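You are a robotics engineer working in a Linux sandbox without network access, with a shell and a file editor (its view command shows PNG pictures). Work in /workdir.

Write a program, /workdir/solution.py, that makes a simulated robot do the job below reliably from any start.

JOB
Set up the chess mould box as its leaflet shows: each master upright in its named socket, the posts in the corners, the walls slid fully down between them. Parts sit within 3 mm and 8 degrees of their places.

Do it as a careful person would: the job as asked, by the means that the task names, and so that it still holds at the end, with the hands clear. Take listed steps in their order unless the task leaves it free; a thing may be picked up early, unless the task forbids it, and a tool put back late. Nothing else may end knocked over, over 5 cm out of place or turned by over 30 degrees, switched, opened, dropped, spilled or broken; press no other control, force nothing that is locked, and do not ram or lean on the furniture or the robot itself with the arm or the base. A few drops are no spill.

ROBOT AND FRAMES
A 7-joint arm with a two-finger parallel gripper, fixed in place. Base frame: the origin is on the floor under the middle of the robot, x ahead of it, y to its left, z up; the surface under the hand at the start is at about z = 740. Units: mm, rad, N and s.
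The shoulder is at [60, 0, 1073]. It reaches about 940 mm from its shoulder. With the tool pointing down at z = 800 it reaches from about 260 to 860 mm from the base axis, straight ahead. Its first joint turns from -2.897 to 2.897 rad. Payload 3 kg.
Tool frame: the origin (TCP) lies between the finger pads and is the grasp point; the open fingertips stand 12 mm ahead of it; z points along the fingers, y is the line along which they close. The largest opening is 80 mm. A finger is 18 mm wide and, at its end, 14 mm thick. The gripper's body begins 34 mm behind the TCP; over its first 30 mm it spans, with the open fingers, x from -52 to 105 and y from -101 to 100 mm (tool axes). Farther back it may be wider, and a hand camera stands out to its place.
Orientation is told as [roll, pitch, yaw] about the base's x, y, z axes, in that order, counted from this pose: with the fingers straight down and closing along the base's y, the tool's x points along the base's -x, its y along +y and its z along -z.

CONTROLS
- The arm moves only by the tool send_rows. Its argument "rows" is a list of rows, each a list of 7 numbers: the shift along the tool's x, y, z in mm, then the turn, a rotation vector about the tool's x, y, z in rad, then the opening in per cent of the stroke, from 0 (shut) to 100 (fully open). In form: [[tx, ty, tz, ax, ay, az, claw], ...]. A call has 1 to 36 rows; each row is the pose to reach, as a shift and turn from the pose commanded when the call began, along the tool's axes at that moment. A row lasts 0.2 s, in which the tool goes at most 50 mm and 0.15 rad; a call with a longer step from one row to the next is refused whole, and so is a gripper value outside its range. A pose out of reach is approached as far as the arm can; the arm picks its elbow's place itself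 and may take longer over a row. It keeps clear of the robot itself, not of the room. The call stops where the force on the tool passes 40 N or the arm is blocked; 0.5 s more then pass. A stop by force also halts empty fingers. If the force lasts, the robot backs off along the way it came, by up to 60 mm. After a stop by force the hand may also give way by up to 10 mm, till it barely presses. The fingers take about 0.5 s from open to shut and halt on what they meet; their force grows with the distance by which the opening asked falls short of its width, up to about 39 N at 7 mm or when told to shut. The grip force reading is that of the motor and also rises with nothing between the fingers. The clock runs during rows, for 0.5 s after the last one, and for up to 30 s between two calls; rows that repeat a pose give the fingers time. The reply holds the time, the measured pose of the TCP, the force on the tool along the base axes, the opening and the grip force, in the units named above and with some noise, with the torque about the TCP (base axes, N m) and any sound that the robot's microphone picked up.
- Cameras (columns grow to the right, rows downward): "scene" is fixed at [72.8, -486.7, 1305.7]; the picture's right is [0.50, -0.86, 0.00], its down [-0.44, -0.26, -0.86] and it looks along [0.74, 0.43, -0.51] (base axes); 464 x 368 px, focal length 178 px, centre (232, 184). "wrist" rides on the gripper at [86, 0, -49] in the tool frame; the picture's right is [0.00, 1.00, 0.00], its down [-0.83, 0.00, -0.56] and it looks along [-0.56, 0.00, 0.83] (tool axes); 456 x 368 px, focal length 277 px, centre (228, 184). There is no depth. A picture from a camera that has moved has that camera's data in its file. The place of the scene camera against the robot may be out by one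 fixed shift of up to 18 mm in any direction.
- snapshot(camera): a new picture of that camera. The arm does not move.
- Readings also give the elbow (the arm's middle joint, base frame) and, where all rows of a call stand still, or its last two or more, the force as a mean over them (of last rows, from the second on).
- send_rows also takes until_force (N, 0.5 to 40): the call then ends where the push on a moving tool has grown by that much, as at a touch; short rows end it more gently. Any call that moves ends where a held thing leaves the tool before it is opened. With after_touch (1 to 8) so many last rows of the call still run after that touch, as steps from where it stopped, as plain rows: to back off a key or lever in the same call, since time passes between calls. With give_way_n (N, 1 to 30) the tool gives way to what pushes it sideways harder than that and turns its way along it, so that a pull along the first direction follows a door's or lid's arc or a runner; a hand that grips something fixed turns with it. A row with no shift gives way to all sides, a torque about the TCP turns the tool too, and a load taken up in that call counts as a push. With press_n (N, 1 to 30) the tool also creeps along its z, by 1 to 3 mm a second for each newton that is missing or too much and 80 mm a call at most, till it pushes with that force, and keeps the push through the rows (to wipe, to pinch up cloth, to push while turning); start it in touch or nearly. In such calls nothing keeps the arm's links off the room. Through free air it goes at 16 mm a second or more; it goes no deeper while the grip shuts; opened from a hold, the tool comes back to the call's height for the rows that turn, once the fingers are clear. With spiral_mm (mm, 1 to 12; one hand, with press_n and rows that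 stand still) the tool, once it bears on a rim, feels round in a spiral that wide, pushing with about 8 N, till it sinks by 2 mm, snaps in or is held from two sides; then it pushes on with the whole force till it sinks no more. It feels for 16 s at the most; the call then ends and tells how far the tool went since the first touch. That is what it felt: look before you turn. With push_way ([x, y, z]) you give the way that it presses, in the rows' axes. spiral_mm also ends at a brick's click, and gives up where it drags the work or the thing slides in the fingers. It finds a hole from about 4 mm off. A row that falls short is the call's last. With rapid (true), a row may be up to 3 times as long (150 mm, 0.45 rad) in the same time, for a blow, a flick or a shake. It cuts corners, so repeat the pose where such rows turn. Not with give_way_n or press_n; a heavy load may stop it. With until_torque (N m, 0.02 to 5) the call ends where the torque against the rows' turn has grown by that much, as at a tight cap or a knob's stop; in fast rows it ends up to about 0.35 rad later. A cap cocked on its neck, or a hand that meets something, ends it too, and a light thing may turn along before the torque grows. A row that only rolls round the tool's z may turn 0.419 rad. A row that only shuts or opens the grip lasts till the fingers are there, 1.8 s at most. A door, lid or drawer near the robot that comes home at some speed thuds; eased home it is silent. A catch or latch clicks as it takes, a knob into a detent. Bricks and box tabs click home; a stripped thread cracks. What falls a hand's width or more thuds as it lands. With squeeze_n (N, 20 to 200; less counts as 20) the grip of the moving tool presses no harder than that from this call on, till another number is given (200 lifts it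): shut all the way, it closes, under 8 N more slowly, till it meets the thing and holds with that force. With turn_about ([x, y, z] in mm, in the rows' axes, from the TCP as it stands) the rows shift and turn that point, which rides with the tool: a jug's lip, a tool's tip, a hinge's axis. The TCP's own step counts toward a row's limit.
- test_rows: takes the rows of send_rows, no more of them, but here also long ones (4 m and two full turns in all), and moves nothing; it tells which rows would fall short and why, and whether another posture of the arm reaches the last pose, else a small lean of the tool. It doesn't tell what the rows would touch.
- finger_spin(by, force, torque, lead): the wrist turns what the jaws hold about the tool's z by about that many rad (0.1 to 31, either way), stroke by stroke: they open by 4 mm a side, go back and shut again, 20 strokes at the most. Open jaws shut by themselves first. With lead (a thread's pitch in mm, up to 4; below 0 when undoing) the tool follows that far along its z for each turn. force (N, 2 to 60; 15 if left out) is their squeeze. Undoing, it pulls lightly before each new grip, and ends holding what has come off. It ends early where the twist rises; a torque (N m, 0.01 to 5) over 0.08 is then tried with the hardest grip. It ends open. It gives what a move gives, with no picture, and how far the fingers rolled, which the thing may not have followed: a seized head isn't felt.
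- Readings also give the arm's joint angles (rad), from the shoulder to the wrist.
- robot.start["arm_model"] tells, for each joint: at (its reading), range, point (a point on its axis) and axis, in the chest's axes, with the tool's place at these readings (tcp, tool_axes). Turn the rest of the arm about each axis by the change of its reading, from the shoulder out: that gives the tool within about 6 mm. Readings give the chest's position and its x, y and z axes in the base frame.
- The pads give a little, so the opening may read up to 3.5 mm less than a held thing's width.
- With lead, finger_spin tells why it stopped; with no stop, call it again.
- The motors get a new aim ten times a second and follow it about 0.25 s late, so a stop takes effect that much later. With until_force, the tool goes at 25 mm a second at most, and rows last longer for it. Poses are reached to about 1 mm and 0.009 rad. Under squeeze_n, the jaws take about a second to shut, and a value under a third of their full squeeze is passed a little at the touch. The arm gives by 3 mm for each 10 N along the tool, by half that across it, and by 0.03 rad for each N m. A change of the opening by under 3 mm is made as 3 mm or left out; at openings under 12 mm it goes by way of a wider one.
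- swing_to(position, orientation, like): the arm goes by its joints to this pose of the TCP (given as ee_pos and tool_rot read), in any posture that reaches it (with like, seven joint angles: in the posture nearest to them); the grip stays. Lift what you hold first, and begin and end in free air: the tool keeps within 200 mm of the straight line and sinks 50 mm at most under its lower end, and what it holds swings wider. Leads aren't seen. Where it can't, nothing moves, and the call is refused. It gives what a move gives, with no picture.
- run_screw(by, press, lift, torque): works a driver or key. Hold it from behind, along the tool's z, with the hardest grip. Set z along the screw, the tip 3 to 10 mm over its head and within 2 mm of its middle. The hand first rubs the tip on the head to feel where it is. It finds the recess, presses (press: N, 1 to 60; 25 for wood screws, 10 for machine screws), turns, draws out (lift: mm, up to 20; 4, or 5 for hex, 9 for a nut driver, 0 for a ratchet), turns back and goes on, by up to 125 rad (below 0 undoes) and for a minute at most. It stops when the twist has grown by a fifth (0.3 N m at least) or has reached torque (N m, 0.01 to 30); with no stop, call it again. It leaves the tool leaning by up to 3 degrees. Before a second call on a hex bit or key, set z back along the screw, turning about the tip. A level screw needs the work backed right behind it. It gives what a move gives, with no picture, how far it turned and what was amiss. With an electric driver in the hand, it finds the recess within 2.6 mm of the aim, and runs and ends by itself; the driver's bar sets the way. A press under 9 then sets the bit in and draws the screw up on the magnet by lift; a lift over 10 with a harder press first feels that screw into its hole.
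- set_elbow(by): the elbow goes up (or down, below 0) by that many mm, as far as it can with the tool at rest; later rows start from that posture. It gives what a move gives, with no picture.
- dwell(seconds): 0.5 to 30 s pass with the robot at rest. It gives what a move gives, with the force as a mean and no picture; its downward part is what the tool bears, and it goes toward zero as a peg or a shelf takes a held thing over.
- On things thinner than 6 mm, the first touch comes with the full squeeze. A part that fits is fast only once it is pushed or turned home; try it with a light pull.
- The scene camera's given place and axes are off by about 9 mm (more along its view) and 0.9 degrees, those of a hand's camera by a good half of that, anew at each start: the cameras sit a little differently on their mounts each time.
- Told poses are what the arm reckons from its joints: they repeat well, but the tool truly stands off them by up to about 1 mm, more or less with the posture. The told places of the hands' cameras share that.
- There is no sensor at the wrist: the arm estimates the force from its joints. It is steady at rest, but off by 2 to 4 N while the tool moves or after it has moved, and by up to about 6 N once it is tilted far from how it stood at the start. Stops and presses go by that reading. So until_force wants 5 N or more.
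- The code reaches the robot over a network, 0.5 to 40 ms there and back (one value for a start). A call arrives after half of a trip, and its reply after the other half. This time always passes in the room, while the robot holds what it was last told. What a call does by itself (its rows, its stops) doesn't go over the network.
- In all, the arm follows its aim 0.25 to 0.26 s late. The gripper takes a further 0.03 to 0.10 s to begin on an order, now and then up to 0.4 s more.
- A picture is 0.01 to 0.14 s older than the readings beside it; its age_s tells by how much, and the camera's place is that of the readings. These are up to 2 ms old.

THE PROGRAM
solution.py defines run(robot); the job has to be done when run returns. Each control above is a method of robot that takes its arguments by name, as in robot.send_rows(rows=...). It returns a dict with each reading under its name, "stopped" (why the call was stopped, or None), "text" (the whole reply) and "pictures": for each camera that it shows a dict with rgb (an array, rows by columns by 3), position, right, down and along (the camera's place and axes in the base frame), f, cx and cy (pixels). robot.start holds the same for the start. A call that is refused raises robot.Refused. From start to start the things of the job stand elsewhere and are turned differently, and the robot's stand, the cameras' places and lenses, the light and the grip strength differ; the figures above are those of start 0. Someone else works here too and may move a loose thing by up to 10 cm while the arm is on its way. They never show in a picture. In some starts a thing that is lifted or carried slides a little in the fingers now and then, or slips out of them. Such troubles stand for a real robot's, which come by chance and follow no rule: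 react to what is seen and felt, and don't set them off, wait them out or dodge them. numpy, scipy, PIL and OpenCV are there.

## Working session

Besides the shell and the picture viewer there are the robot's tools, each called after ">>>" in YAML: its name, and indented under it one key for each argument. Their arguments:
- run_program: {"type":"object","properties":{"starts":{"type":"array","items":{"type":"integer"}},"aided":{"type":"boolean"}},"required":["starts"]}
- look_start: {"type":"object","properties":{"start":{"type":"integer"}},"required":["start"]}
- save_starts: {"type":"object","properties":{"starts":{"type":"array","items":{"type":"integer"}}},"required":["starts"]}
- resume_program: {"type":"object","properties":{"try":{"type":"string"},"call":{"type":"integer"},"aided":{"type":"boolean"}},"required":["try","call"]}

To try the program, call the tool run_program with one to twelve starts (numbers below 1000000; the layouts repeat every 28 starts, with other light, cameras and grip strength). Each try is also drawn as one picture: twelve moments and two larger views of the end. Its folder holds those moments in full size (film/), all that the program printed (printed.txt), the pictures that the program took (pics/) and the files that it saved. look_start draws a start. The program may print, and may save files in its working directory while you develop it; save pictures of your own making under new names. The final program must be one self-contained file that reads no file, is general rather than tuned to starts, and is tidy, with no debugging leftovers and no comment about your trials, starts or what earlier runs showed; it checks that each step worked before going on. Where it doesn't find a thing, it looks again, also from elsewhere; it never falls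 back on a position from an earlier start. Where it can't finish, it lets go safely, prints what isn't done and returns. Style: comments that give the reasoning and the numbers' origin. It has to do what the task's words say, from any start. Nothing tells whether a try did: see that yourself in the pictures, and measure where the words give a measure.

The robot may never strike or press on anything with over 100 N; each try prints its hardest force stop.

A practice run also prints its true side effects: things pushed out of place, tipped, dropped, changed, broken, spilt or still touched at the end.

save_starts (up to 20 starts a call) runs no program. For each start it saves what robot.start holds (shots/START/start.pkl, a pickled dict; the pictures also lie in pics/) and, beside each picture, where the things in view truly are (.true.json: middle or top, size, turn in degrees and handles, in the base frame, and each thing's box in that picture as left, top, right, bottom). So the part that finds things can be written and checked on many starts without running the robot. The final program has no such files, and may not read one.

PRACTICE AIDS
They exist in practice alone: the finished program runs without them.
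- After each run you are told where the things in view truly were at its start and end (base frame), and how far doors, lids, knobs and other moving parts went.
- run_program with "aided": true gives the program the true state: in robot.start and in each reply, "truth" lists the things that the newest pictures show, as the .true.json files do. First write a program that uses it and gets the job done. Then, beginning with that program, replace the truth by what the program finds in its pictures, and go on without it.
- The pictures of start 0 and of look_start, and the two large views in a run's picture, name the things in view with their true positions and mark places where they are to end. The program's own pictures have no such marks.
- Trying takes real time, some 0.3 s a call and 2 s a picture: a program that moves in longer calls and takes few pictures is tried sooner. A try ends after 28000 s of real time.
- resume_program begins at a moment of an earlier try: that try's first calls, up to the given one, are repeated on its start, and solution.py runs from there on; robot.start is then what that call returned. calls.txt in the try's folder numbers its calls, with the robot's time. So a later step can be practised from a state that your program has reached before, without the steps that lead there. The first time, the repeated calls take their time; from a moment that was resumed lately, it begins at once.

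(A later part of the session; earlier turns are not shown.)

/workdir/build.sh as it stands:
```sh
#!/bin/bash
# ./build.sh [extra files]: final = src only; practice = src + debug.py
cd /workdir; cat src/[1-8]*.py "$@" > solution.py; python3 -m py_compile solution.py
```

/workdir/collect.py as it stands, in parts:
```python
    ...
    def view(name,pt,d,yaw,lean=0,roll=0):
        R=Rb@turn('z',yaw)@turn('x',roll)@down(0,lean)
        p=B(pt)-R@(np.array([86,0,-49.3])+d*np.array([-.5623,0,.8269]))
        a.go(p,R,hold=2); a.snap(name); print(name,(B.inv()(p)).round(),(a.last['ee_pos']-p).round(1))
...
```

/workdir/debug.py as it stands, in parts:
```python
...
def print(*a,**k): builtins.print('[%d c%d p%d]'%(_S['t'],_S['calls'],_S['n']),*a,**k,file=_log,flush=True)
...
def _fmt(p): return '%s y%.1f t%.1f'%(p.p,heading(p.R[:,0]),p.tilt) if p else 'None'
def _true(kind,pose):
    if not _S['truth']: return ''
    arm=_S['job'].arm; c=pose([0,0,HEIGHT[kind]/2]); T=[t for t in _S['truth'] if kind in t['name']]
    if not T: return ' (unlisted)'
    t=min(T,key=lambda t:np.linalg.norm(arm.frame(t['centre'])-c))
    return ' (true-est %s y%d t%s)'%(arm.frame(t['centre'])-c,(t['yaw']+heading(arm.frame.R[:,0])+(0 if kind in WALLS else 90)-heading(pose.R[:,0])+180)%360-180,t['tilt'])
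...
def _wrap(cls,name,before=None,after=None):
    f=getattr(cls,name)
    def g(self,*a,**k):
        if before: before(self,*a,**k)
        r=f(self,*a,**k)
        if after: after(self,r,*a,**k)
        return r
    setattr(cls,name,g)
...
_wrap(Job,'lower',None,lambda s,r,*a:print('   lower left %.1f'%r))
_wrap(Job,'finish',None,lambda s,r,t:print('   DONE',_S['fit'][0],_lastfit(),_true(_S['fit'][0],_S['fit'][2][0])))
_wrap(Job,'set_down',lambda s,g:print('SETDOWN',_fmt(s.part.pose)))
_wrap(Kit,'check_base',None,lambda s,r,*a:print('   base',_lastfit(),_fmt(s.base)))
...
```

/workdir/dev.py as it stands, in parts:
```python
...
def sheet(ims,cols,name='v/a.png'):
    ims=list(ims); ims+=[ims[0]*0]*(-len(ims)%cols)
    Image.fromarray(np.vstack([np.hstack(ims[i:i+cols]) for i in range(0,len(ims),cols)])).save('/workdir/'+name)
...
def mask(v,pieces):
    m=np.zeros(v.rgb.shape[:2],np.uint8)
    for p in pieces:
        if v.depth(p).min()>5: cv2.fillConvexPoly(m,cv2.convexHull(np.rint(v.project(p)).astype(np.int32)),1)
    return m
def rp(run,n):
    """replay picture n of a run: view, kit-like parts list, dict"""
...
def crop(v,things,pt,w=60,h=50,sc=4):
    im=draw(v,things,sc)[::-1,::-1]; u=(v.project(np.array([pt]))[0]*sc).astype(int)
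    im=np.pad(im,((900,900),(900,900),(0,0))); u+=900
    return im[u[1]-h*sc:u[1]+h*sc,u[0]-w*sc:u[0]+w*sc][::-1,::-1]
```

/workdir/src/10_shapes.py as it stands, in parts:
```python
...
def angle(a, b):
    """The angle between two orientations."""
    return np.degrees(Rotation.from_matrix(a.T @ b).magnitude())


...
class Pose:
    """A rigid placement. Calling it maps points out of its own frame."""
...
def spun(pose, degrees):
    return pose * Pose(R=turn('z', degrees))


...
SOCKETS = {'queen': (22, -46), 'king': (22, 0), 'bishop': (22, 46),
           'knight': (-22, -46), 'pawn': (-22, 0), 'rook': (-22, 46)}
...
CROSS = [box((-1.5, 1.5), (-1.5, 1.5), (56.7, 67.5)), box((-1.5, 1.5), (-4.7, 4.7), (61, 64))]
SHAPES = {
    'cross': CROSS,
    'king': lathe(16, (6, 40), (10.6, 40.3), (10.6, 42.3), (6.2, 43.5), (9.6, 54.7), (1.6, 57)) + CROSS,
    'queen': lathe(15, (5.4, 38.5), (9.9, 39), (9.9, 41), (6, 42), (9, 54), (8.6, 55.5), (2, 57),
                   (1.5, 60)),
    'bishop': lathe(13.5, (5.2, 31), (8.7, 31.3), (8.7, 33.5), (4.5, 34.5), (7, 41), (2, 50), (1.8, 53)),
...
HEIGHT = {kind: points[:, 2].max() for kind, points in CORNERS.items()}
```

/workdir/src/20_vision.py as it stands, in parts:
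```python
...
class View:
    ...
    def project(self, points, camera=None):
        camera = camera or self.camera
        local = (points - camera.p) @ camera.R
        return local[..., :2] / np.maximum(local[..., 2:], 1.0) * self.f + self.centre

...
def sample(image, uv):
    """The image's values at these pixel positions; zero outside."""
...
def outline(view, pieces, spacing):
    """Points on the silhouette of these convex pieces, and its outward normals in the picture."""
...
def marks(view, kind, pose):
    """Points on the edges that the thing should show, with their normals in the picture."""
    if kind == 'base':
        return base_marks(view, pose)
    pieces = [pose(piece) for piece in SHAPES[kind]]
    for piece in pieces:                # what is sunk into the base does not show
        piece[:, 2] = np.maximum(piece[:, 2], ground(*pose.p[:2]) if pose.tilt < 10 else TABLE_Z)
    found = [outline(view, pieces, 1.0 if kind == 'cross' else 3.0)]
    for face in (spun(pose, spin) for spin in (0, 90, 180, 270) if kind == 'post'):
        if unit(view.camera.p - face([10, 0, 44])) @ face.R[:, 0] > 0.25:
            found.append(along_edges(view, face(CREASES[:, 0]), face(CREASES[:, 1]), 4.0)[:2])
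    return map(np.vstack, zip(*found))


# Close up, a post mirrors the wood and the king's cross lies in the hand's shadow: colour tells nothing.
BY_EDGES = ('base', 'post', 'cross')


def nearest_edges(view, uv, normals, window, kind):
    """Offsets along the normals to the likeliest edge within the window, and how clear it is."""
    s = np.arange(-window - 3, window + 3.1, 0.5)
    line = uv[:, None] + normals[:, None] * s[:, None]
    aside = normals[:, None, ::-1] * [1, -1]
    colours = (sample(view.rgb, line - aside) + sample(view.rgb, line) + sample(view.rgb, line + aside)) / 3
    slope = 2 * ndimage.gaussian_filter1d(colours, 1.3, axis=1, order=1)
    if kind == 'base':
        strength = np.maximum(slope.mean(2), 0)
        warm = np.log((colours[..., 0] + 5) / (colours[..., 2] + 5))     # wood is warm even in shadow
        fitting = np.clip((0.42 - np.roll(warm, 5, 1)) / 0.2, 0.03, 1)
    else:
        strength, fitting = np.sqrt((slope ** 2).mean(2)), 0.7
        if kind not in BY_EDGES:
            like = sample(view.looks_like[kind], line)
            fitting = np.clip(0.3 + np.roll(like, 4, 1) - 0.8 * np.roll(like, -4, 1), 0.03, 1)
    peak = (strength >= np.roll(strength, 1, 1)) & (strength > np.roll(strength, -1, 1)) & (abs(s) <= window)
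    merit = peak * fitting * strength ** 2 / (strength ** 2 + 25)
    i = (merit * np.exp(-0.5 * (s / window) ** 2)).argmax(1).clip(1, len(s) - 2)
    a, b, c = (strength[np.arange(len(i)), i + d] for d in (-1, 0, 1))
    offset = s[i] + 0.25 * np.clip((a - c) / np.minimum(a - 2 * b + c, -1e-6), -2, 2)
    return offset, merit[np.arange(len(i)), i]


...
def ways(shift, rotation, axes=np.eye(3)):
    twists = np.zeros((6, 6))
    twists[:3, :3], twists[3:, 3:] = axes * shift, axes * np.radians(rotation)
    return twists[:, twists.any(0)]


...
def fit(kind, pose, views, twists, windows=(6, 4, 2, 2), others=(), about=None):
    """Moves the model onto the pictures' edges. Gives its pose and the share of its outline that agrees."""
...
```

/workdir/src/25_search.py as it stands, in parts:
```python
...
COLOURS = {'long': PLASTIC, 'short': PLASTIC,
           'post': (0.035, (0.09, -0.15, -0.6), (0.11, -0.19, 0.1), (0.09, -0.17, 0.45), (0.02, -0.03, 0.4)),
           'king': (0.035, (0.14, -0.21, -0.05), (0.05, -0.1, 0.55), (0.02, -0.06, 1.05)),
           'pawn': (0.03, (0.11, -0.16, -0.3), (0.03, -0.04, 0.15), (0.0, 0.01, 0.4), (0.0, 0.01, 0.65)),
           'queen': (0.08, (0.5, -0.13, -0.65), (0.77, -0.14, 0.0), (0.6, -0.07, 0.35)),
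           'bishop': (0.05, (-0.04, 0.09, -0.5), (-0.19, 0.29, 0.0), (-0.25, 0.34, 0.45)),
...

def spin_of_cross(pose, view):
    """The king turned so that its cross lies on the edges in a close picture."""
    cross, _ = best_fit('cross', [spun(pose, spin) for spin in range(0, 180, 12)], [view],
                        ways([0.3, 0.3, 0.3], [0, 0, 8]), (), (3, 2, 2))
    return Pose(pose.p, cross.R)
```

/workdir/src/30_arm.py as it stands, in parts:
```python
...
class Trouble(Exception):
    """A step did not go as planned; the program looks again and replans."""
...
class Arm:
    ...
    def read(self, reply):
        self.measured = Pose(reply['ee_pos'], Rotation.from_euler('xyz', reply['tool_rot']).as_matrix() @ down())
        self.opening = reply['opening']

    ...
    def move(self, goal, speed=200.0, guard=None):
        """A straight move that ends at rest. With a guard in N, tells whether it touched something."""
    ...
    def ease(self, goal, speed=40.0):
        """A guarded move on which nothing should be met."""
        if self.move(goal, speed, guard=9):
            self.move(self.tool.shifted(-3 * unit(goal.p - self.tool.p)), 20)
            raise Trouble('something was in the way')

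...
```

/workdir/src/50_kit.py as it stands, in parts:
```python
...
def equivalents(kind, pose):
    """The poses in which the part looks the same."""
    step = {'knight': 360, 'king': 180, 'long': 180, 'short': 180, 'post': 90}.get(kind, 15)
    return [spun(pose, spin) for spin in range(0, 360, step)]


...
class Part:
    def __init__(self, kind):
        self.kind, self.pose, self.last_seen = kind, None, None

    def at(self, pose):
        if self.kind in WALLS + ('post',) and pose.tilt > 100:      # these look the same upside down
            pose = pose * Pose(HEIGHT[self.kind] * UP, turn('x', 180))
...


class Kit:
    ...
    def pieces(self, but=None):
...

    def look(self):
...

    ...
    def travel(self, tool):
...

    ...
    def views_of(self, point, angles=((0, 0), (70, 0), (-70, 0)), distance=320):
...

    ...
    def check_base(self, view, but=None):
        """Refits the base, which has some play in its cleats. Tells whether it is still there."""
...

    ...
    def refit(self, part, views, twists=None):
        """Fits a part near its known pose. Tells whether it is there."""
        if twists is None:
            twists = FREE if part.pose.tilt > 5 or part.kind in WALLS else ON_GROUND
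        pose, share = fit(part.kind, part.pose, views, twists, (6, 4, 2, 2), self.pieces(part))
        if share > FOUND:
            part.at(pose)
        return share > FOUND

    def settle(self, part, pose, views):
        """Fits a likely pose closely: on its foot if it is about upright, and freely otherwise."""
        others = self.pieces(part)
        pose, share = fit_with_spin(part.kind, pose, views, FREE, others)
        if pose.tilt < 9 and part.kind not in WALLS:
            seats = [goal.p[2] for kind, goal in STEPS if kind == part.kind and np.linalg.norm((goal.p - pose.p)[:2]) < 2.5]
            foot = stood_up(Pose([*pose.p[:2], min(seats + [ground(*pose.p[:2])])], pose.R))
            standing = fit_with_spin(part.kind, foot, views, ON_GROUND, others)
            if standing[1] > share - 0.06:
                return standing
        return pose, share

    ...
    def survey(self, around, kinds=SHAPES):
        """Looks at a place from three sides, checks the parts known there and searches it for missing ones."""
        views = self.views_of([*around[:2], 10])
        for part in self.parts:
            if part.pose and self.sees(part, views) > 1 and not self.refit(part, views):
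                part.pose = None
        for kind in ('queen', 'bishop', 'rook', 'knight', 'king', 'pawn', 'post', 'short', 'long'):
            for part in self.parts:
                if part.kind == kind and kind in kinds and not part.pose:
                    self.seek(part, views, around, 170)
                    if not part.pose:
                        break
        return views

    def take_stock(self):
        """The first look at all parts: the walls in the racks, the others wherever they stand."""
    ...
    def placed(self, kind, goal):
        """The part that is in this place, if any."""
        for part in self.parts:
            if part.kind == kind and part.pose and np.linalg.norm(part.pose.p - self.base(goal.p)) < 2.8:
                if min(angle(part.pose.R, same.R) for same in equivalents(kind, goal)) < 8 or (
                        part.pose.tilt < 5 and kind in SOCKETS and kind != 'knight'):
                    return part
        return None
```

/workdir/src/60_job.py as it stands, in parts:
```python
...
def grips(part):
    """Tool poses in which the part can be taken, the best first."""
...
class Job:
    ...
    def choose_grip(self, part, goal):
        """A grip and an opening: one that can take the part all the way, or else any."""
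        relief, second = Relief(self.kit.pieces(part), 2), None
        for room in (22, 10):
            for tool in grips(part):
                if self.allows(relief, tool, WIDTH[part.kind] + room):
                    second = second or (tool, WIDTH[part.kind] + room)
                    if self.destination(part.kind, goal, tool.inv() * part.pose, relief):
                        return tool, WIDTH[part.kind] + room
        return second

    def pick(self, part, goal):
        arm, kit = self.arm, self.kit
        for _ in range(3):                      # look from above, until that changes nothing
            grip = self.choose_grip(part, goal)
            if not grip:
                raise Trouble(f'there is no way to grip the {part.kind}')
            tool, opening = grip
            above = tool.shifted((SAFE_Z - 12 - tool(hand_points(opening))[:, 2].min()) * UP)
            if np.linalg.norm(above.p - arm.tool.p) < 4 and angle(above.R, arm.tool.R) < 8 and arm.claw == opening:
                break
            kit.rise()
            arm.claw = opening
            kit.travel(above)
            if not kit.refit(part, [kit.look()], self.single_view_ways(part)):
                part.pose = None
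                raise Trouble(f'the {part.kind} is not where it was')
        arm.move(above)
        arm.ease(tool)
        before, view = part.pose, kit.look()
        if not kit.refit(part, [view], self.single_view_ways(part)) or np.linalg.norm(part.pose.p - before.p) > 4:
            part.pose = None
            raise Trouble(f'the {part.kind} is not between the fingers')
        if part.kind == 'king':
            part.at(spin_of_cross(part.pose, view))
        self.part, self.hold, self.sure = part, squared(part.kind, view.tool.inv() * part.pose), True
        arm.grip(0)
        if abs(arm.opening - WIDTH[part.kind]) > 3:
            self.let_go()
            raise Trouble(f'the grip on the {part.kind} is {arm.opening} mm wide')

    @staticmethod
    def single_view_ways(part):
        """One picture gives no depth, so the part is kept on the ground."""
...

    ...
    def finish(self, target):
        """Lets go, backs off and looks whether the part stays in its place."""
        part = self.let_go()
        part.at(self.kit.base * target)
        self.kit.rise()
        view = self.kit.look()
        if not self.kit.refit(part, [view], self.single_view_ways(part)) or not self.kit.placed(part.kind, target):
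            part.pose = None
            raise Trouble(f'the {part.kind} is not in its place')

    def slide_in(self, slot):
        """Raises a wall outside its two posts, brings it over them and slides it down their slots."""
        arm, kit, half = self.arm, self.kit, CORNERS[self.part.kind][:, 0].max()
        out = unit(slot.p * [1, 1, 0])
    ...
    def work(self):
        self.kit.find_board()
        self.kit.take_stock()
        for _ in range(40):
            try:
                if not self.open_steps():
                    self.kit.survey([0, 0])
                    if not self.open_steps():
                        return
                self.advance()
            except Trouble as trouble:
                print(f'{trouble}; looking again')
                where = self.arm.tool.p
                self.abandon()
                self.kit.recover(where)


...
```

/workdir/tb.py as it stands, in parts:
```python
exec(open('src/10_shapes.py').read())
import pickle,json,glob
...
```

```bash
cd /workdir && python3 - <<'EOF'
def sub(p,*pairs):
    s=open(p).read()
    for a,b in zip(pairs[::2],pairs[1::2]):
        assert a in s,(p,a)
        s=s.replace(a,b)
    open(p,'w').write(s)
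open('ed.py','w').write('''def sub(p,*pairs):
    p='/workdir/'+p; s=open(p).read()
    for a,b in zip(pairs[::2],pairs[1::2]):
        assert a in s,(p,a)
        s=s.replace(a,b)
    open(p,'w').write(s)
def between(p,a,b,new):
    p='/workdir/'+p; s=open(p).read(); i=s.index(a); j=s.index(b,i+1) if b else len(s)
    open(p,'w').write(s[:i]+new+s[j:])
''')
from ed import *
sub('src/10_shapes.py',"    'cross': CROSS,\n","")
sub('src/20_vision.py',"1.0 if kind == 'cross' else 3.0","3.0",
'''# Close up, a post mirrors the wood and the king's cross lies in the hand's shadow: colour tells nothing.
BY_EDGES = ('base', 'post', 'cross')


''','',
"        if kind not in BY_EDGES:\n            like","        if kind != 'post':              # close up, a post mirrors the wood, so its colour tells nothing\n            like",
"if kind not in BY_EDGES:","if kind not in ('base', 'post'):")
between('src/25_search.py','def spin_of_cross',None,'''def spin_of_cross(pose, views):
    """The king turned so that its cross runs along the pictures' edges. Each picture may be a pixel off."""
    shifts = np.mgrid[-1.5:1.6:0.5, -1.5:1.6:0.5].reshape(2, -1).T[:, None]

    def agreement(view, pose):
        points, normals = outline(view, [pose(piece) for piece in CROSS], 1.0)
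        uv = view.project(points) + shifts
        across, along = (((sample(view.rgb, uv + 0.8 * way) - sample(view.rgb, uv - 0.8 * way)) ** 2).sum(2)
                         for way in (normals, normals[:, ::-1] * [1, -1]))
        return ((across - along) / (across + along + 100)).mean(1).max()
    return max((spun(pose, spin) for spin in range(0, 180, 2)), key=lambda pose: sum(agreement(view, pose) for view in views))
''')
sub('src/50_kit.py',
'''        pose, share = fit(part.kind, part.pose, views, twists, (6, 4, 2, 2), self.pieces(part))
''','''        if part.kind == 'king' and part.pose.tilt < 5:      # only read_cross can tell its turn
            twists = twists[:, :2]
        pose, share = fit(part.kind, part.pose, views, twists, (6, 4, 2, 2), self.pieces(part))
''',
'''    def settle(self''','''    def read_cross(self, king):
        """The king's turn shows only in its small cross, which takes close pictures."""
        views = self.views_of(king.pose([0, 0, 55]), ((0, 0), (60, 0), (-60, 0)), 165)
        if views and self.refit(king, views):
            king.at(spin_of_cross(king.pose, views))

    def settle(self''',
'''                    if not part.pose:
                        break
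''','''                    if not part.pose:
                        break
                    if kind == 'king' and part.pose.tilt < 5:
                        self.read_cross(part)
''',
'''                if min(angle(part.pose.R, same.R) for same in equivalents(kind, goal)) < 8 or (
                        part.pose.tilt < 5 and kind in SOCKETS and kind != 'knight'):
''','''                if min(angle(part.pose.R, same.R) for same in equivalents(kind, self.base * goal)) < 7:
''',
"'post': 90}.get(kind, 15)","'post': 90}.get(kind, 10)",
'''        self.kind, self.pose, self.last_seen = kind, None, None
''','''        self.kind, self.pose, self.last_seen = kind, None, None
        self.failed = []                        # the hand's orientations in grips that came to nothing
''')
sub('src/60_job.py',
'''        for room in (22, 10):
            for tool in grips(part):
''','''        tools = sorted(grips(part), key=lambda tool: sum(angle(tool.R, R) < 40 for R in part.failed[1:]))
        for room in (22, 10):
            for tool in tools:
''',
'''            kit.travel(above)
            if not kit.refit(part, [kit.look()], self.single_view_ways(part)):
                part.pose = None
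                raise Trouble(f'the {part.kind} is not where it was')
''','''            kit.travel(above)
            if not kit.refit(part, [kit.look()], self.single_view_ways(part)):
                part.pose, part.failed = None, part.failed + [tool.R]
                raise Trouble(f'the {part.kind} is not where it was')
''',
'''        arm.move(above)
        arm.ease(tool)
''','''        part.failed.append(tool.R)              # until it has worked
        arm.move(above)
        arm.ease(tool)
''',
'''        if part.kind == 'king':
            part.at(spin_of_cross(part.pose, view))
''','',
'''mm wide')
''','''mm wide')
        part.failed.pop()
''',
'''        view = self.kit.look()
        if not self.kit.refit(part, [view], self.single_view_ways(part)) or not self.kit.placed(part.kind, target):
            part.pose = None
            raise Trouble(f'the {part.kind} is not in its place')
''','''        view = self.kit.look()
        self.kit.check_base(view)
        if not self.kit.refit(part, [view], self.single_view_ways(part)):
            part.pose = None
            raise Trouble(f'the {part.kind} is not in its place')
        if part.kind == 'king':
            self.kit.read_cross(part)
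''')
sub('debug.py',"_wrap(Job,'set_down'","_wrap(Kit,'read_cross',None,lambda s,r,p:print('   cross',_fmt(p.pose),_true('king',p.pose)))\n_wrap(Job,'set_down'",
"print('   DONE',_S['fit'][0],","print('   DONE',bool(s.kit.placed(_S['fit'][0],t)),_S['fit'][0],")
EOF
sed -i 's/for _ in range(40):/for _ in range(22):/' src/60_job.py
./build.sh debug.py
```

```text
(no output)
```

>>> run_program:
  starts: [14]
  aided: true

```text
start 14: the program ran to its end; ended at 503 s after 301 calls; force stops 0; side effects: none; picture: runs/014_start14/film.png
truly, at the start (base frame, mm): blue bishop master middle [660.0, 90.0, 775.0], turned -90.0 degrees; white king master middle [662.0, 142.0, 782.0], turned 71.0 degrees; red queen master middle [651.0, 12.0, 779.0], turned -64.0 degrees; green rook master middle [585.0, 90.0, 771.0], turned -90.0 degrees; grey pawn master middle [585.0, 25.0, 768.0], turned -90.0 degrees; yellow knight master middle [585.0, 155.0, 774.0], turned -90.0 degrees; slotted corner post middle [745.0, 15.0, 793.0], turned -90.0 degrees; slotted corner post middle [745.0, 70.0, 793.0], turned -90.0 degrees; slotted corner post middle [745.0, 125.0, 793.0], turned -90.0 degrees; slotted corner post middle [745.0, 180.0, 793.0], turned -90.0 degrees; long mould wall middle [660.0, -460.0, 788.0], turned 0.0 degrees; long mould wall middle [660.0, -405.0, 788.0], turned 0.0 degrees; short mould wall middle [660.0, -350.0, 788.0], turned 0.0 degrees; short mould wall middle [660.0, -295.0, 788.0], turned 0.0 degrees
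truly, at the end (base frame, mm): blue bishop master middle [682.0, -89.0, 786.0], turned -124.0 degrees; white king master middle [682.0, -135.0, 793.0], turned 91.0 degrees; red queen master middle [682.0, -181.0, 790.0], turned -67.0 degrees; green rook master middle [585.0, 90.0, 771.0], turned -90.0 degrees; grey pawn master middle [585.0, 25.0, 768.0], turned -90.0 degrees; yellow knight master middle [574.0, -286.0, 774.0], turned -90.0 degrees; slotted corner post middle [745.0, 15.0, 793.0], turned -90.0 degrees; slotted corner post middle [745.0, 70.0, 793.0], turned -90.0 degrees; slotted corner post middle [745.0, 125.0, 793.0], turned -90.0 degrees; slotted corner post middle [745.0, 180.0, 793.0], turned -90.0 degrees; long mould wall middle [660.0, -460.0, 788.0], turned 0.0 degrees; long mould wall middle [660.0, -405.0, 788.0], turned 0.0 degrees; short mould wall middle [660.0, -350.0, 788.0], turned 0.0 degrees; short mould wall middle [660.0, -295.0, 788.0], turned 0.0 degrees; mould base middle [660.0, -135.0, 757.0], turned -90.0 degrees; chess mould parts board middle [685.0, -135.0, 750.0], turned -90.0 degrees
```

```bash
cd /workdir && grep -v "seek" runs/014_start14/log.txt | cut -c1-170 | sed -n '1,12p;30,120p'
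```

```text
[25 c15 p8] calibrated True [ 659.8 -135.4  764.9] y-0.1 t0.0 [3.8 3.8 0.5]
[31 c19 p10] SURVEY [  0 235]
[56 c31 p16]    cross [  1.6 277.1 -16. ] y160.8 t0.0  (true-est [ 0.1  0.2 -0.5] y0 t0)
[56 c31 p16] PICK queen [ -9.4 147.2 -16. ] y-157.2 t0.0
[70 c37 p18]    gripped 18.9 yaw 0 tilt 0 q0.72 d[-0.6 -0.2  0. ]  (true-est [0.6 0.4 0.2] y-176 t0)
[72 c39 p19]    hold True q0.79 d[ 0.5 -0.1  0.1] at [-10. 147.   6.]  (true-est [0.6 0.6 0.1] y-176 t0)
[77 c42 p20]    hold True q0.81 d[-0.1  0.   0.9] at [-1. 83.  6.]  (true-est [0.4 0.5 0.1] y-176 t0)
[80 c44 p21]    hold True q0.82 d[-0.1  0.   1. ] at [10. 18.  6.]  (true-est [ 0.3  0.2 -0.1] y-176 t0)
[84 c46 p22]    hold True q0.80 d[-0.1  0.   0.9] at [ 22. -46.   6.]  (true-est [0.6 0.6 0.3] y-176 t0)
[84 c46 p22]    base q0.62 d[-0.4  0.3  0. ] [-0.4  0.3  0. ] y0.1 t0.0
[87 c48 p22]    lower left -0.1
[90 c51 p23]    base q0.73 d[-0.2 -0.1  0. ] [-0.5  0.2  0. ] y-0.0 t0.0
[149 c90 p39]    hold True q0.77 d[ 0.7  0.1 -0.4] at [ -1. 224.   6.]  (true-est [ 0.4  1.  -0.5] y-164 t0)
[152 c92 p40]    hold True q0.82 d[ 0.8  0.1 -0.5] at [  2. 166.   6.]  (true-est [ 1.   0.4 -0.4] y-164 t0)
[156 c94 p41]    hold True q0.77 d[ 0.4 -0.  -0.1] at [  4. 107.   6.]  (true-est [ 0.9  0.6 -0.3] y-164 t0)
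[159 c96 p42]    hold True q0.76 d[0.3 0.1 0.1] at [ 7. 47.  6.]  (true-est [ 0.7  0.2 -0.2] y-164 t0)
[163 c99 p43]    hold True q0.85 d[ 0.2 -0.1  0.2] at [22. 46.  6.]  (true-est [0.6 0.6 0.3] y-164 t0)
[163 c99 p43]    base q0.90 d[-0.3  0.2  0. ] [-0.7  0.2  0. ] y-0.0 t0.0
[166 c101 p43]       stop: stopped in row 5: the force on the tool changed by as much as was asked; th [0.3, 1.4, 1.0] 16.6
[166 c101 p43]    lower left 0.1
[170 c104 p44]    base q0.95 d[ 0.  -0.2  0. ] [-0.7  0.1  0. ] y0.0 t0.0
[170 c104 p44]    DONE True bishop q0.89 d[ 0.6 -0.7  0. ]  (true-est [ 0.2  0.9 -0.3] y-163 t0)
[170 c104 p44] PICK knight [-75.3 290.4 -16. ] y-2.4 t0.0
[181 c110 p46]    gripped 10.0 yaw 88 tilt 0 q0.67 d[ 0.2 -0.3  0. ]  (true-est [-0.   0.2  0.2] y2 t0)
[183 c112 p47]    hold True q0.67 d[0.1 0.7 0.1] at [-76. 290.   9.]  (true-est [-0.3  0.5 -0.2] y0 t0)
[187 c115 p48]    hold True q0.68 d[ 0.1  0.7 -0. ] at [-47. 250.   9.]  (true-est [0.5 1.  0.5] y0 t0)
[190 c117 p49]    hold True q0.65 d[ 0.1  0.7 -0. ] at [-16. 212.   9.]  (true-est [ 0.3  0.3 -0.1] y0 t0)
[194 c119 p50]    hold True q0.66 d[ 0.1  0.7 -0. ] at [-19. 148.   9.]  (true-est [0.2 1.1 0.7] y0 t0)
[197 c121 p51]    hold True q0.56 d[0.1 0.3 0.3] at [-22.  84.   9.]  (true-est [0.  0.6 0.3] y0 t0)
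[201 c123 p52]    hold True q0.51 d[0.  0.4 0.1] at [-25.  20.   9.]  (true-est [-0.1  1.2  0.4] y0 t0)
[204 c125 p53] the knight has moved in the fingers
[204 c125 p53]    hold False q0.42 d[-0.7 -8.1  8.6] at [-28. -35.   2.]  (true-est [1.  2.5 9.5] y0 t0)
[204 c125 p53] SETDOWN [-27.7 -35.2   2.2] y0.4 t26.3
[206 c127 p54]    hold True q0.53 d[-0.1 -0.   0.3] at [-28. -35.  14.]  (true-est [0.4 2.9 9.5] y0 t0)
[209 c129 p55]    hold True q0.55 d[-0.  -0.6  0.6] at [-54. -79.  14.]  (true-est [1.4 2.5 9.8] y0 t0)
[212 c131 p56]    hold True q0.51 d[ 0.1  0.4 -0.3] at [ -80. -123.   14.]  (true-est [1.4 3.2 9.7] y0 t0)
[215 c133 p57] the knight has moved in the fingers
[215 c133 p57]    hold False q0.56 d[ 0.5  0.5 -1. ] at [ -79. -146.   19.]  (true-est [0.4 5.5 3. ] y0 t26)
[215 c133 p57] SETDOWN [ -78.7 -146.    19.2] y0.8 t6.4
[217 c135 p58]    hold True q0.56 d[-0.1 -0.   0. ] at [ -79. -146.   -6.]  (true-est [0.6 5.5 2.7] y0 t26)
[220 c138 p59]    hold True q0.59 d[ 0.2 -0.2  0.3] at [ -87. -149.   -7.]  (true-est [0.6 4.9 3.5] y0 t19)
[222 c139 p59]       stop: stopped in row 6: the force on the tool changed by as much as was asked; th [-1.7, -1.3, 1.4] 10.0
[222 c139 p59]    lower left -0.7
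[225 c141 p59] SURVEY [ -88. -148.  -16.]
[237 c147 p62] PICK knight [ -86.1 -151.6  -16. ] y1.5 t0.9
[237 c147 p62] there is no way to grip the knight; looking again
[241 c149 p63]    base q0.90 d[ 0.1 -0.3  0. ] [-0.6 -0.2  0. ] y-0.0 t0.0
[241 c149 p63] SURVEY [-120.  -60.  225.]
[251 c155 p66] PICK knight [ -86.  -151.8  -16. ] y3.0 t0.9
[251 c155 p66] there is no way to grip the knight; looking again
[254 c157 p67]    base q0.90 d[-0.1 -0.   0. ] [-0.6 -0.2  0. ] y0.0 t0.0
[254 c157 p67] SURVEY [-152.   29.  225.]
[265 c163 p70] PICK knight [ -86. -152.  -16.] y4.6 t0.9
[265 c163 p70] there is no way to grip the knight; looking again
[268 c165 p71]    base q0.91 d[0.1 0.  0. ] [-0.6 -0.2  0. ] y0.0 t0.0
[268 c165 p71] SURVEY [-184.  117.  225.]
[279 c171 p74] PICK knight [ -86.2 -151.3  -16. ] y4.8 t0.9
[282 c173 p75] there is no way to grip the knight; looking again
[286 c175 p76]    base q0.90 d[-0.   0.3  0. ] [-0.6  0.2  0. ] y-0.0 t0.0
[286 c175 p76] SURVEY [ -86. -151.  114.]
[297 c181 p79] PICK knight [ -86.  -151.2  -16. ] y-0.1 t0.9
[297 c181 p79] there is no way to grip the knight; looking again
[300 c183 p80]    base q0.90 d[0. 0. 0.] [-0.6  0.2  0. ] y-0.0 t0.0
[300 c183 p80] SURVEY [-118.  -63.  225.]
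[310 c189 p83] PICK knight [ -85.9 -151.6  -16. ] y2.5 t0.9
[310 c189 p83] there is no way to grip the knight; looking again
[314 c191 p84]    base q0.90 d[-0.1 -0.2  0. ] [-0.7 -0.   0. ] y-0.0 t0.0
[314 c191 p84] SURVEY [-150.   25.  225.]
[324 c197 p87] PICK knight [ -86.1 -151.5  -16. ] y6.1 t0.9
[327 c199 p88] there is no way to grip the knight; looking again
[331 c201 p89]    base q0.90 d[0.1 0.2 0. ] [-0.6  0.2  0. ] y-0.0 t0.0
[331 c201 p89] SURVEY [ -86. -151.  114.]
[341 c207 p92] PICK knight [ -86.1 -151.2  -16. ] y-0.3 t0.9
[341 c207 p92] there is no way to grip the knight; looking again
[345 c209 p93]    base q0.90 d[0.2 0.  0. ] [-0.4  0.3  0. ] y0.0 t0.0
[345 c209 p93] SURVEY [-118.  -63.  225.]
[355 c215 p96] PICK knight [ -86.  -151.1  -16. ] y2.6 t0.9
[355 c215 p96] there is no way to grip the knight; looking again
[358 c217 p97]    base q0.90 d[-0.1 -0.1  0. ] [-0.5  0.2  0. ] y-0.0 t0.0
[358 c217 p97] SURVEY [-150.   25.  225.]
[369 c223 p100] PICK knight [ -86.1 -151.4  -16. ] y4.8 t0.9
[371 c225 p101] there is no way to grip the knight; looking again
[376 c227 p102]    base q0.90 d[0.2 0.3 0. ] [-0.3  0.5  0. ] y-0.0 t0.0
[376 c227 p102] SURVEY [ -86. -151.  114.]
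[386 c233 p105] PICK knight [ -85.8 -151.   -16. ] y2.0 t0.9
[386 c233 p105] there is no way to grip the knight; looking again
[390 c235 p106]    base q0.91 d[ 0.2 -0.3  0. ] [-0.1  0.2  0. ] y-0.0 t0.0
[390 c235 p106] SURVEY [-118.  -63.  225.]
[400 c241 p109] PICK knight [ -85.9 -150.8  -16. ] y3.1 t0.9
[400 c241 p109] there is no way to grip the knight; looking again
[403 c243 p110]    base q0.90 d[-0.3  0.2  0. ] [-0.4  0.3  0. ] y-0.0 t0.0
[403 c243 p110] SURVEY [-150.   25.  225.]
[413 c249 p113] PICK knight [ -86.  -151.2  -16. ] y5.2 t0.9
[416 c251 p114] there is no way to grip the knight; looking again
[420 c253 p115]    base q0.90 d[0.9 0.  0. ] [0.5 0.4 0. ] y-0.1 t0.0
[420 c253 p115] SURVEY [ -86. -151.  114.]
[431 c259 p118] PICK knight [ -85.6 -151.1  -16. ] y0.3 t0.9
[431 c259 p118] there is no way to grip the knight; looking again
[434 c261 p119]    base q0.89 d[-0.2  0.2  0. ] [0.3 0.6 0. ] y-0.1 t0.0
[434 c261 p119] SURVEY [-118.  -63.  225.]
[444 c267 p122] PICK knight [ -85.5 -151.   -16. ] y1.9 t0.9
[444 c267 p122] there is no way to grip the knight; looking again
[448 c269 p123]    base q0.90 d[-0.1 -0.2  0. ] [0.2 0.4 0. ] y-0.0 t0.0
```

```bash
cd /workdir && cat > t1.py <<'EOF'
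from dev import *
ims=[]
for run,n in (('014',47),('014',52),('014',53),('013',53),('013',60),('014',21),('014',42),('013',28)):
    v,parts,d=rp(run,n); k=parts[d['held']][0]; p=v.tool*Pose(*d['hold'])
    p,q=fit(k,p,[v],ways([1,.4,1],[.3,1,.3],v.tool.R),(8,4,2,2),(),v.tool.p); print(k,q)
    ims.append(crop(v,[(k,p)],p([0,0,HEIGHT[k]*.55]),60,90,4))
sheet(ims,4)
EOF
python3 t1.py
```

```text
knight 0.6730366536902437
knight 0.5107252885633322
knight 0.41513859071378245
pawn 0.7148973387107199
rook 0.7424036734809697
queen 0.8168723101793902
bishop 0.7570158343151577
king 0.7654941259016137
```

View /workdir/v/a.png

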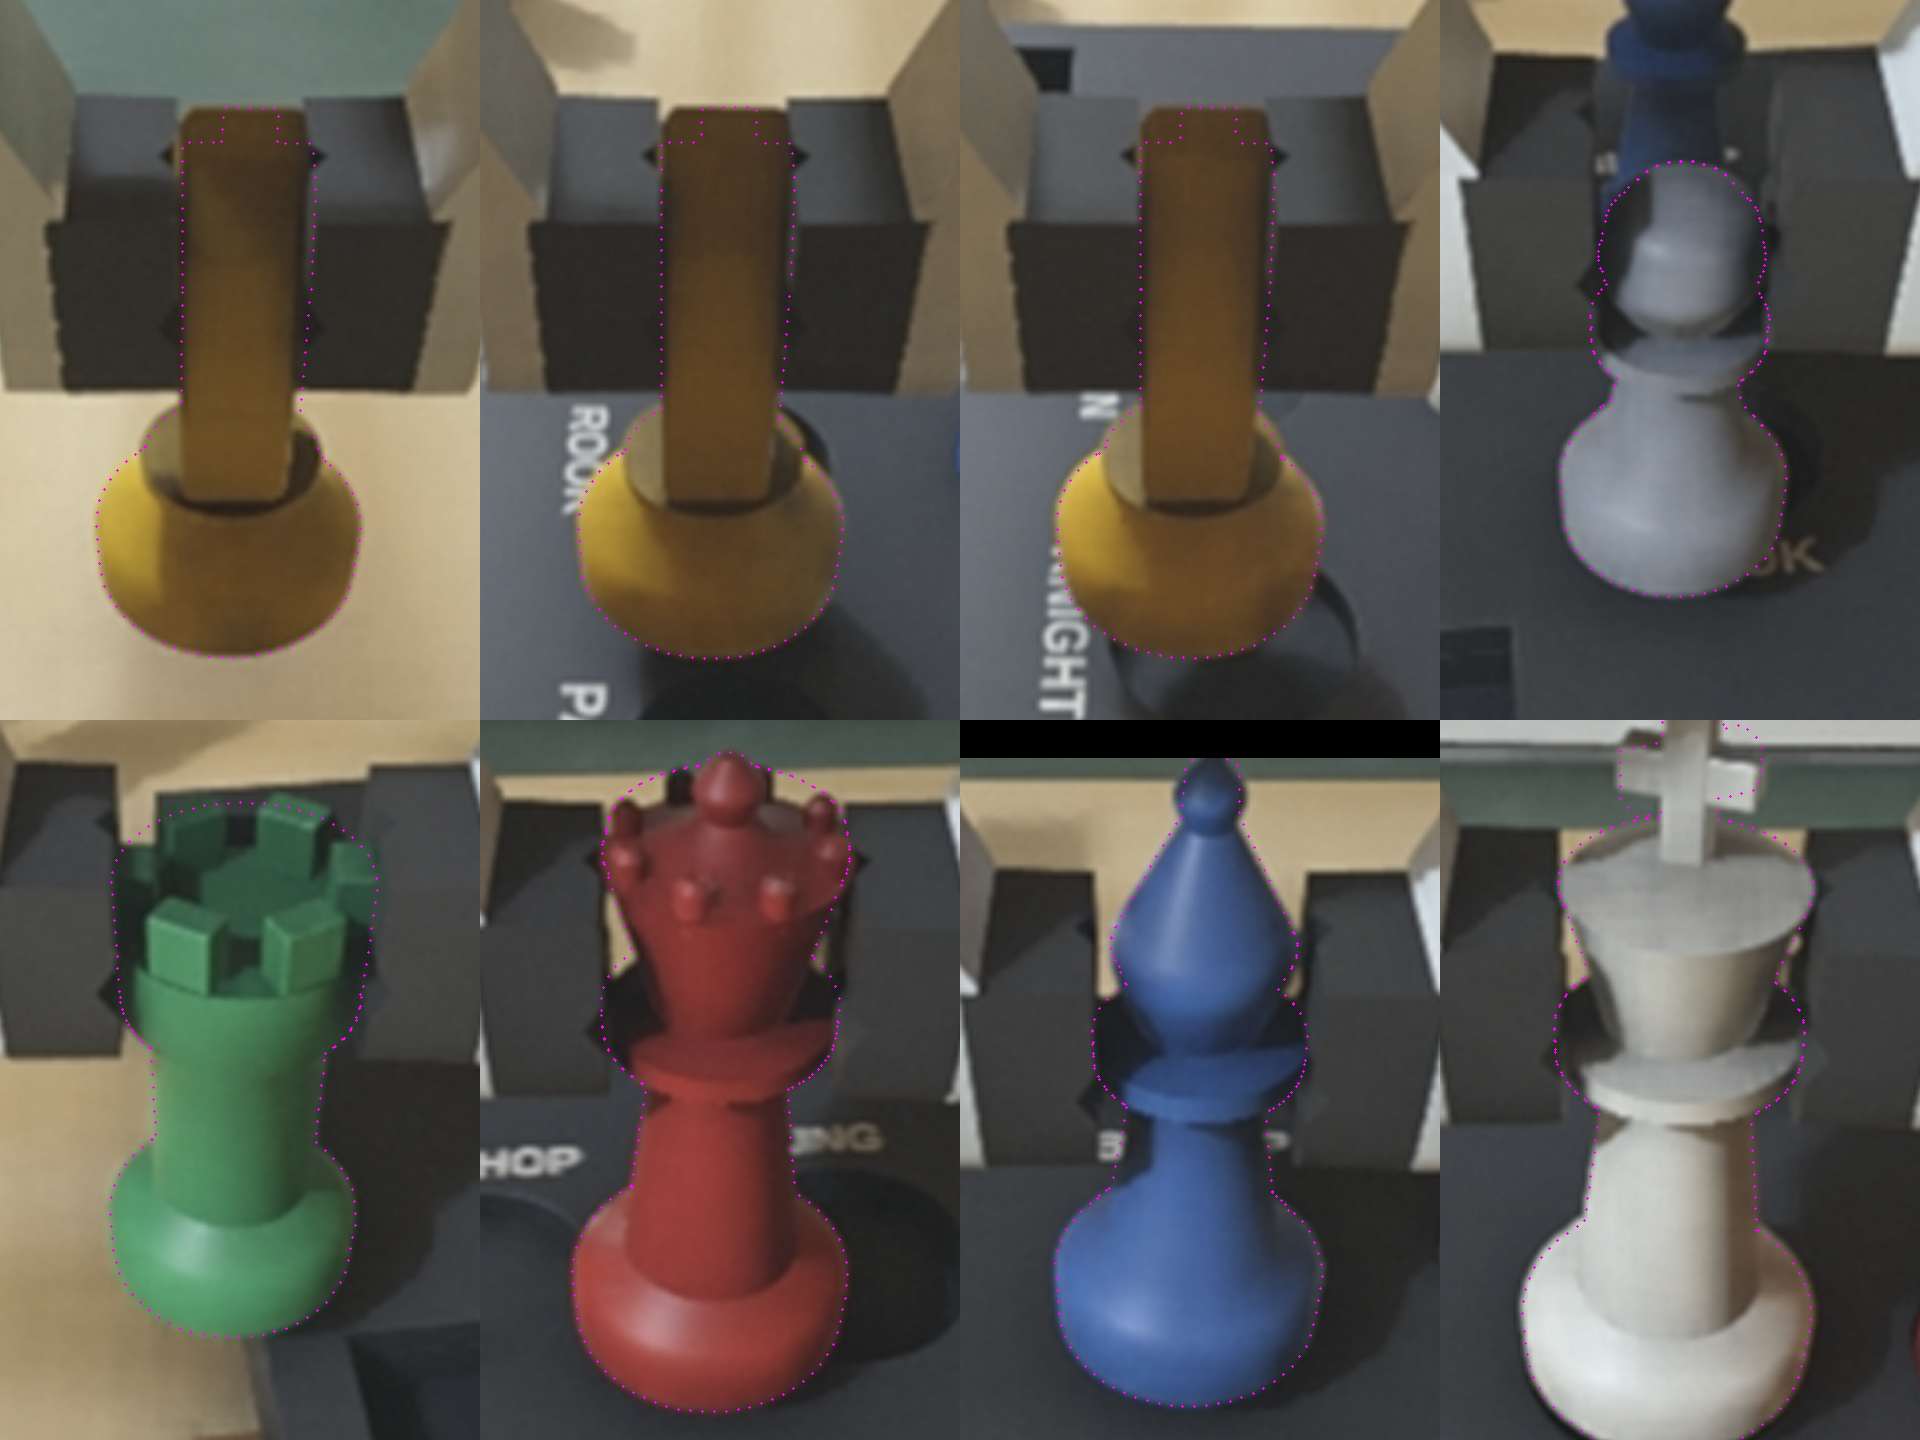

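```bash
cd /workdir && cat > t1.py <<'EOF'
from dev import *
# colours of the parts inside their silhouettes in in-hand pictures
import collections
C=collections.defaultdict(list)
for run in ('013','014'):
  for f in sorted(glob.glob(f'runs/{run}*/p*.pkl'))[:62 if run=='013' else 53]:
    v,parts,d=rp(run,int(f[-7:-4]))
    if d['held'] is None: continue
    k=parts[d['held']][0]; p=v.tool*Pose(*d['hold'])
    m=cv2.erode(mask(v,[p(x) for x in SHAPES[k]]),np.ones((7,7)))>0
    r,g,b=np.log((cv2.GaussianBlur(v.rgb,(0,0),.8)[m]+10)/(d['grey']+10)).T
    C[k].append(np.c_[r-g,b-g,(r+g+b)/3,v.looks_like[k][m]])
for k,c in C.items():
    c=np.vstack(c); print(k,COLOURS[k])
    for lo in np.arange(-1.2,1.3,.3):
        s=c[(c[:,2]>lo)&(c[:,2]<lo+.3)]
        if len(s)>len(c)*.02: print('   %.2f'%(len(s)/len(c)),np.median(s,0),s.std(0)[:2])
EOF
python3 t1.py
```

```text
queen (0.08, (0.5, -0.13, -0.65), (0.77, -0.14, 0.0), (0.6, -0.07, 0.35))
   0.03 [ 0.17 -0.05 -0.67  0.13] [0.09 0.02]
   0.15 [ 0.58 -0.11 -0.4   0.98] [0.12 0.03]
   0.44 [ 0.76 -0.12 -0.12  0.98] [0.12 0.02]
   0.32 [ 0.82 -0.14  0.11  0.98] [0.1  0.03]
   0.05 [ 0.57 -0.08  0.41  0.97] [0.13 0.04]
king (0.035, (0.14, -0.21, -0.05), (0.05, -0.1, 0.55), (0.02, -0.06, 1.05))
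   0.04 [ 0.12 -0.2  -0.09  0.89] [0.05 0.06]
   0.09 [ 0.13 -0.21  0.16  0.95] [0.05 0.06]
   0.18 [ 0.06 -0.11  0.51  0.98] [0.03 0.04]
   0.45 [ 0.04 -0.09  0.75  0.99] [0.01 0.02]
   0.22 [ 0.03 -0.08  0.96  0.99] [0.01 0.01]
bishop (0.05, (-0.04, 0.09, -0.5), (-0.19, 0.29, 0.0), (-0.25, 0.34, 0.45))
   0.05 [-0.08  0.15 -0.41  0.98] [0.04 0.08]
   0.15 [-0.17  0.27 -0.11  0.98] [0.06 0.09]
   0.35 [-0.24  0.34  0.17  0.98] [0.04 0.03]
   0.41 [-0.25  0.33  0.42  0.99] [0.04 0.04]
   0.03 [-0.15  0.24  0.64  0.41] [0.03 0.03]
knight (0.08, (0.27, -0.6, -0.35), (0.23, -0.87, 0.2), (0.17, -0.87, 0.6))
   0.18 [ 0.27 -0.4  -0.35  0.24] [0.03 0.05]
   0.70 [ 0.33 -0.58 -0.18  0.96] [0.03 0.08]
   0.07 [ 0.26 -0.81  0.17  0.98] [0.04 0.17]
   0.04 [ 0.22 -0.91  0.38  0.98] [0.02 0.18]
pawn (0.03, (0.11, -0.16, -0.3), (0.03, -0.04, 0.15), (0.0, 0.01, 0.4), (0.0, 0.01, 0.65))
   0.05 [ 0.03 -0.05 -0.46  0.01] [0.01 0.02]
   0.08 [ 0.04 -0.06 -0.11  0.5 ] [0.05 0.07]
   0.21 [ 0.02 -0.02  0.19  0.92] [0.03 0.05]
   0.41 [0.01 0.   0.49 0.98] [0.01 0.02]
   0.25 [0.   0.   0.67 0.99] [0.   0.01]
rook (0.07, (-0.16, -0.31, -0.55), (-0.42, -0.36, 0.0), (-0.37, -0.32, 0.4))
   0.02 [-0.13 -0.16 -0.64  0.68] [0.05 0.04]
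   0.11 [-0.24 -0.27 -0.42  0.97] [0.08 0.06]
   0.30 [-0.38 -0.35 -0.12  0.98] [0.09 0.06]
   0.37 [-0.44 -0.4   0.16  0.97] [0.08 0.04]
   0.18 [-0.45 -0.38  0.37  0.96] [0.1  0.05]
   0.02 [-0.25 -0.22  0.66  0.49] [0.15 0.03]
```

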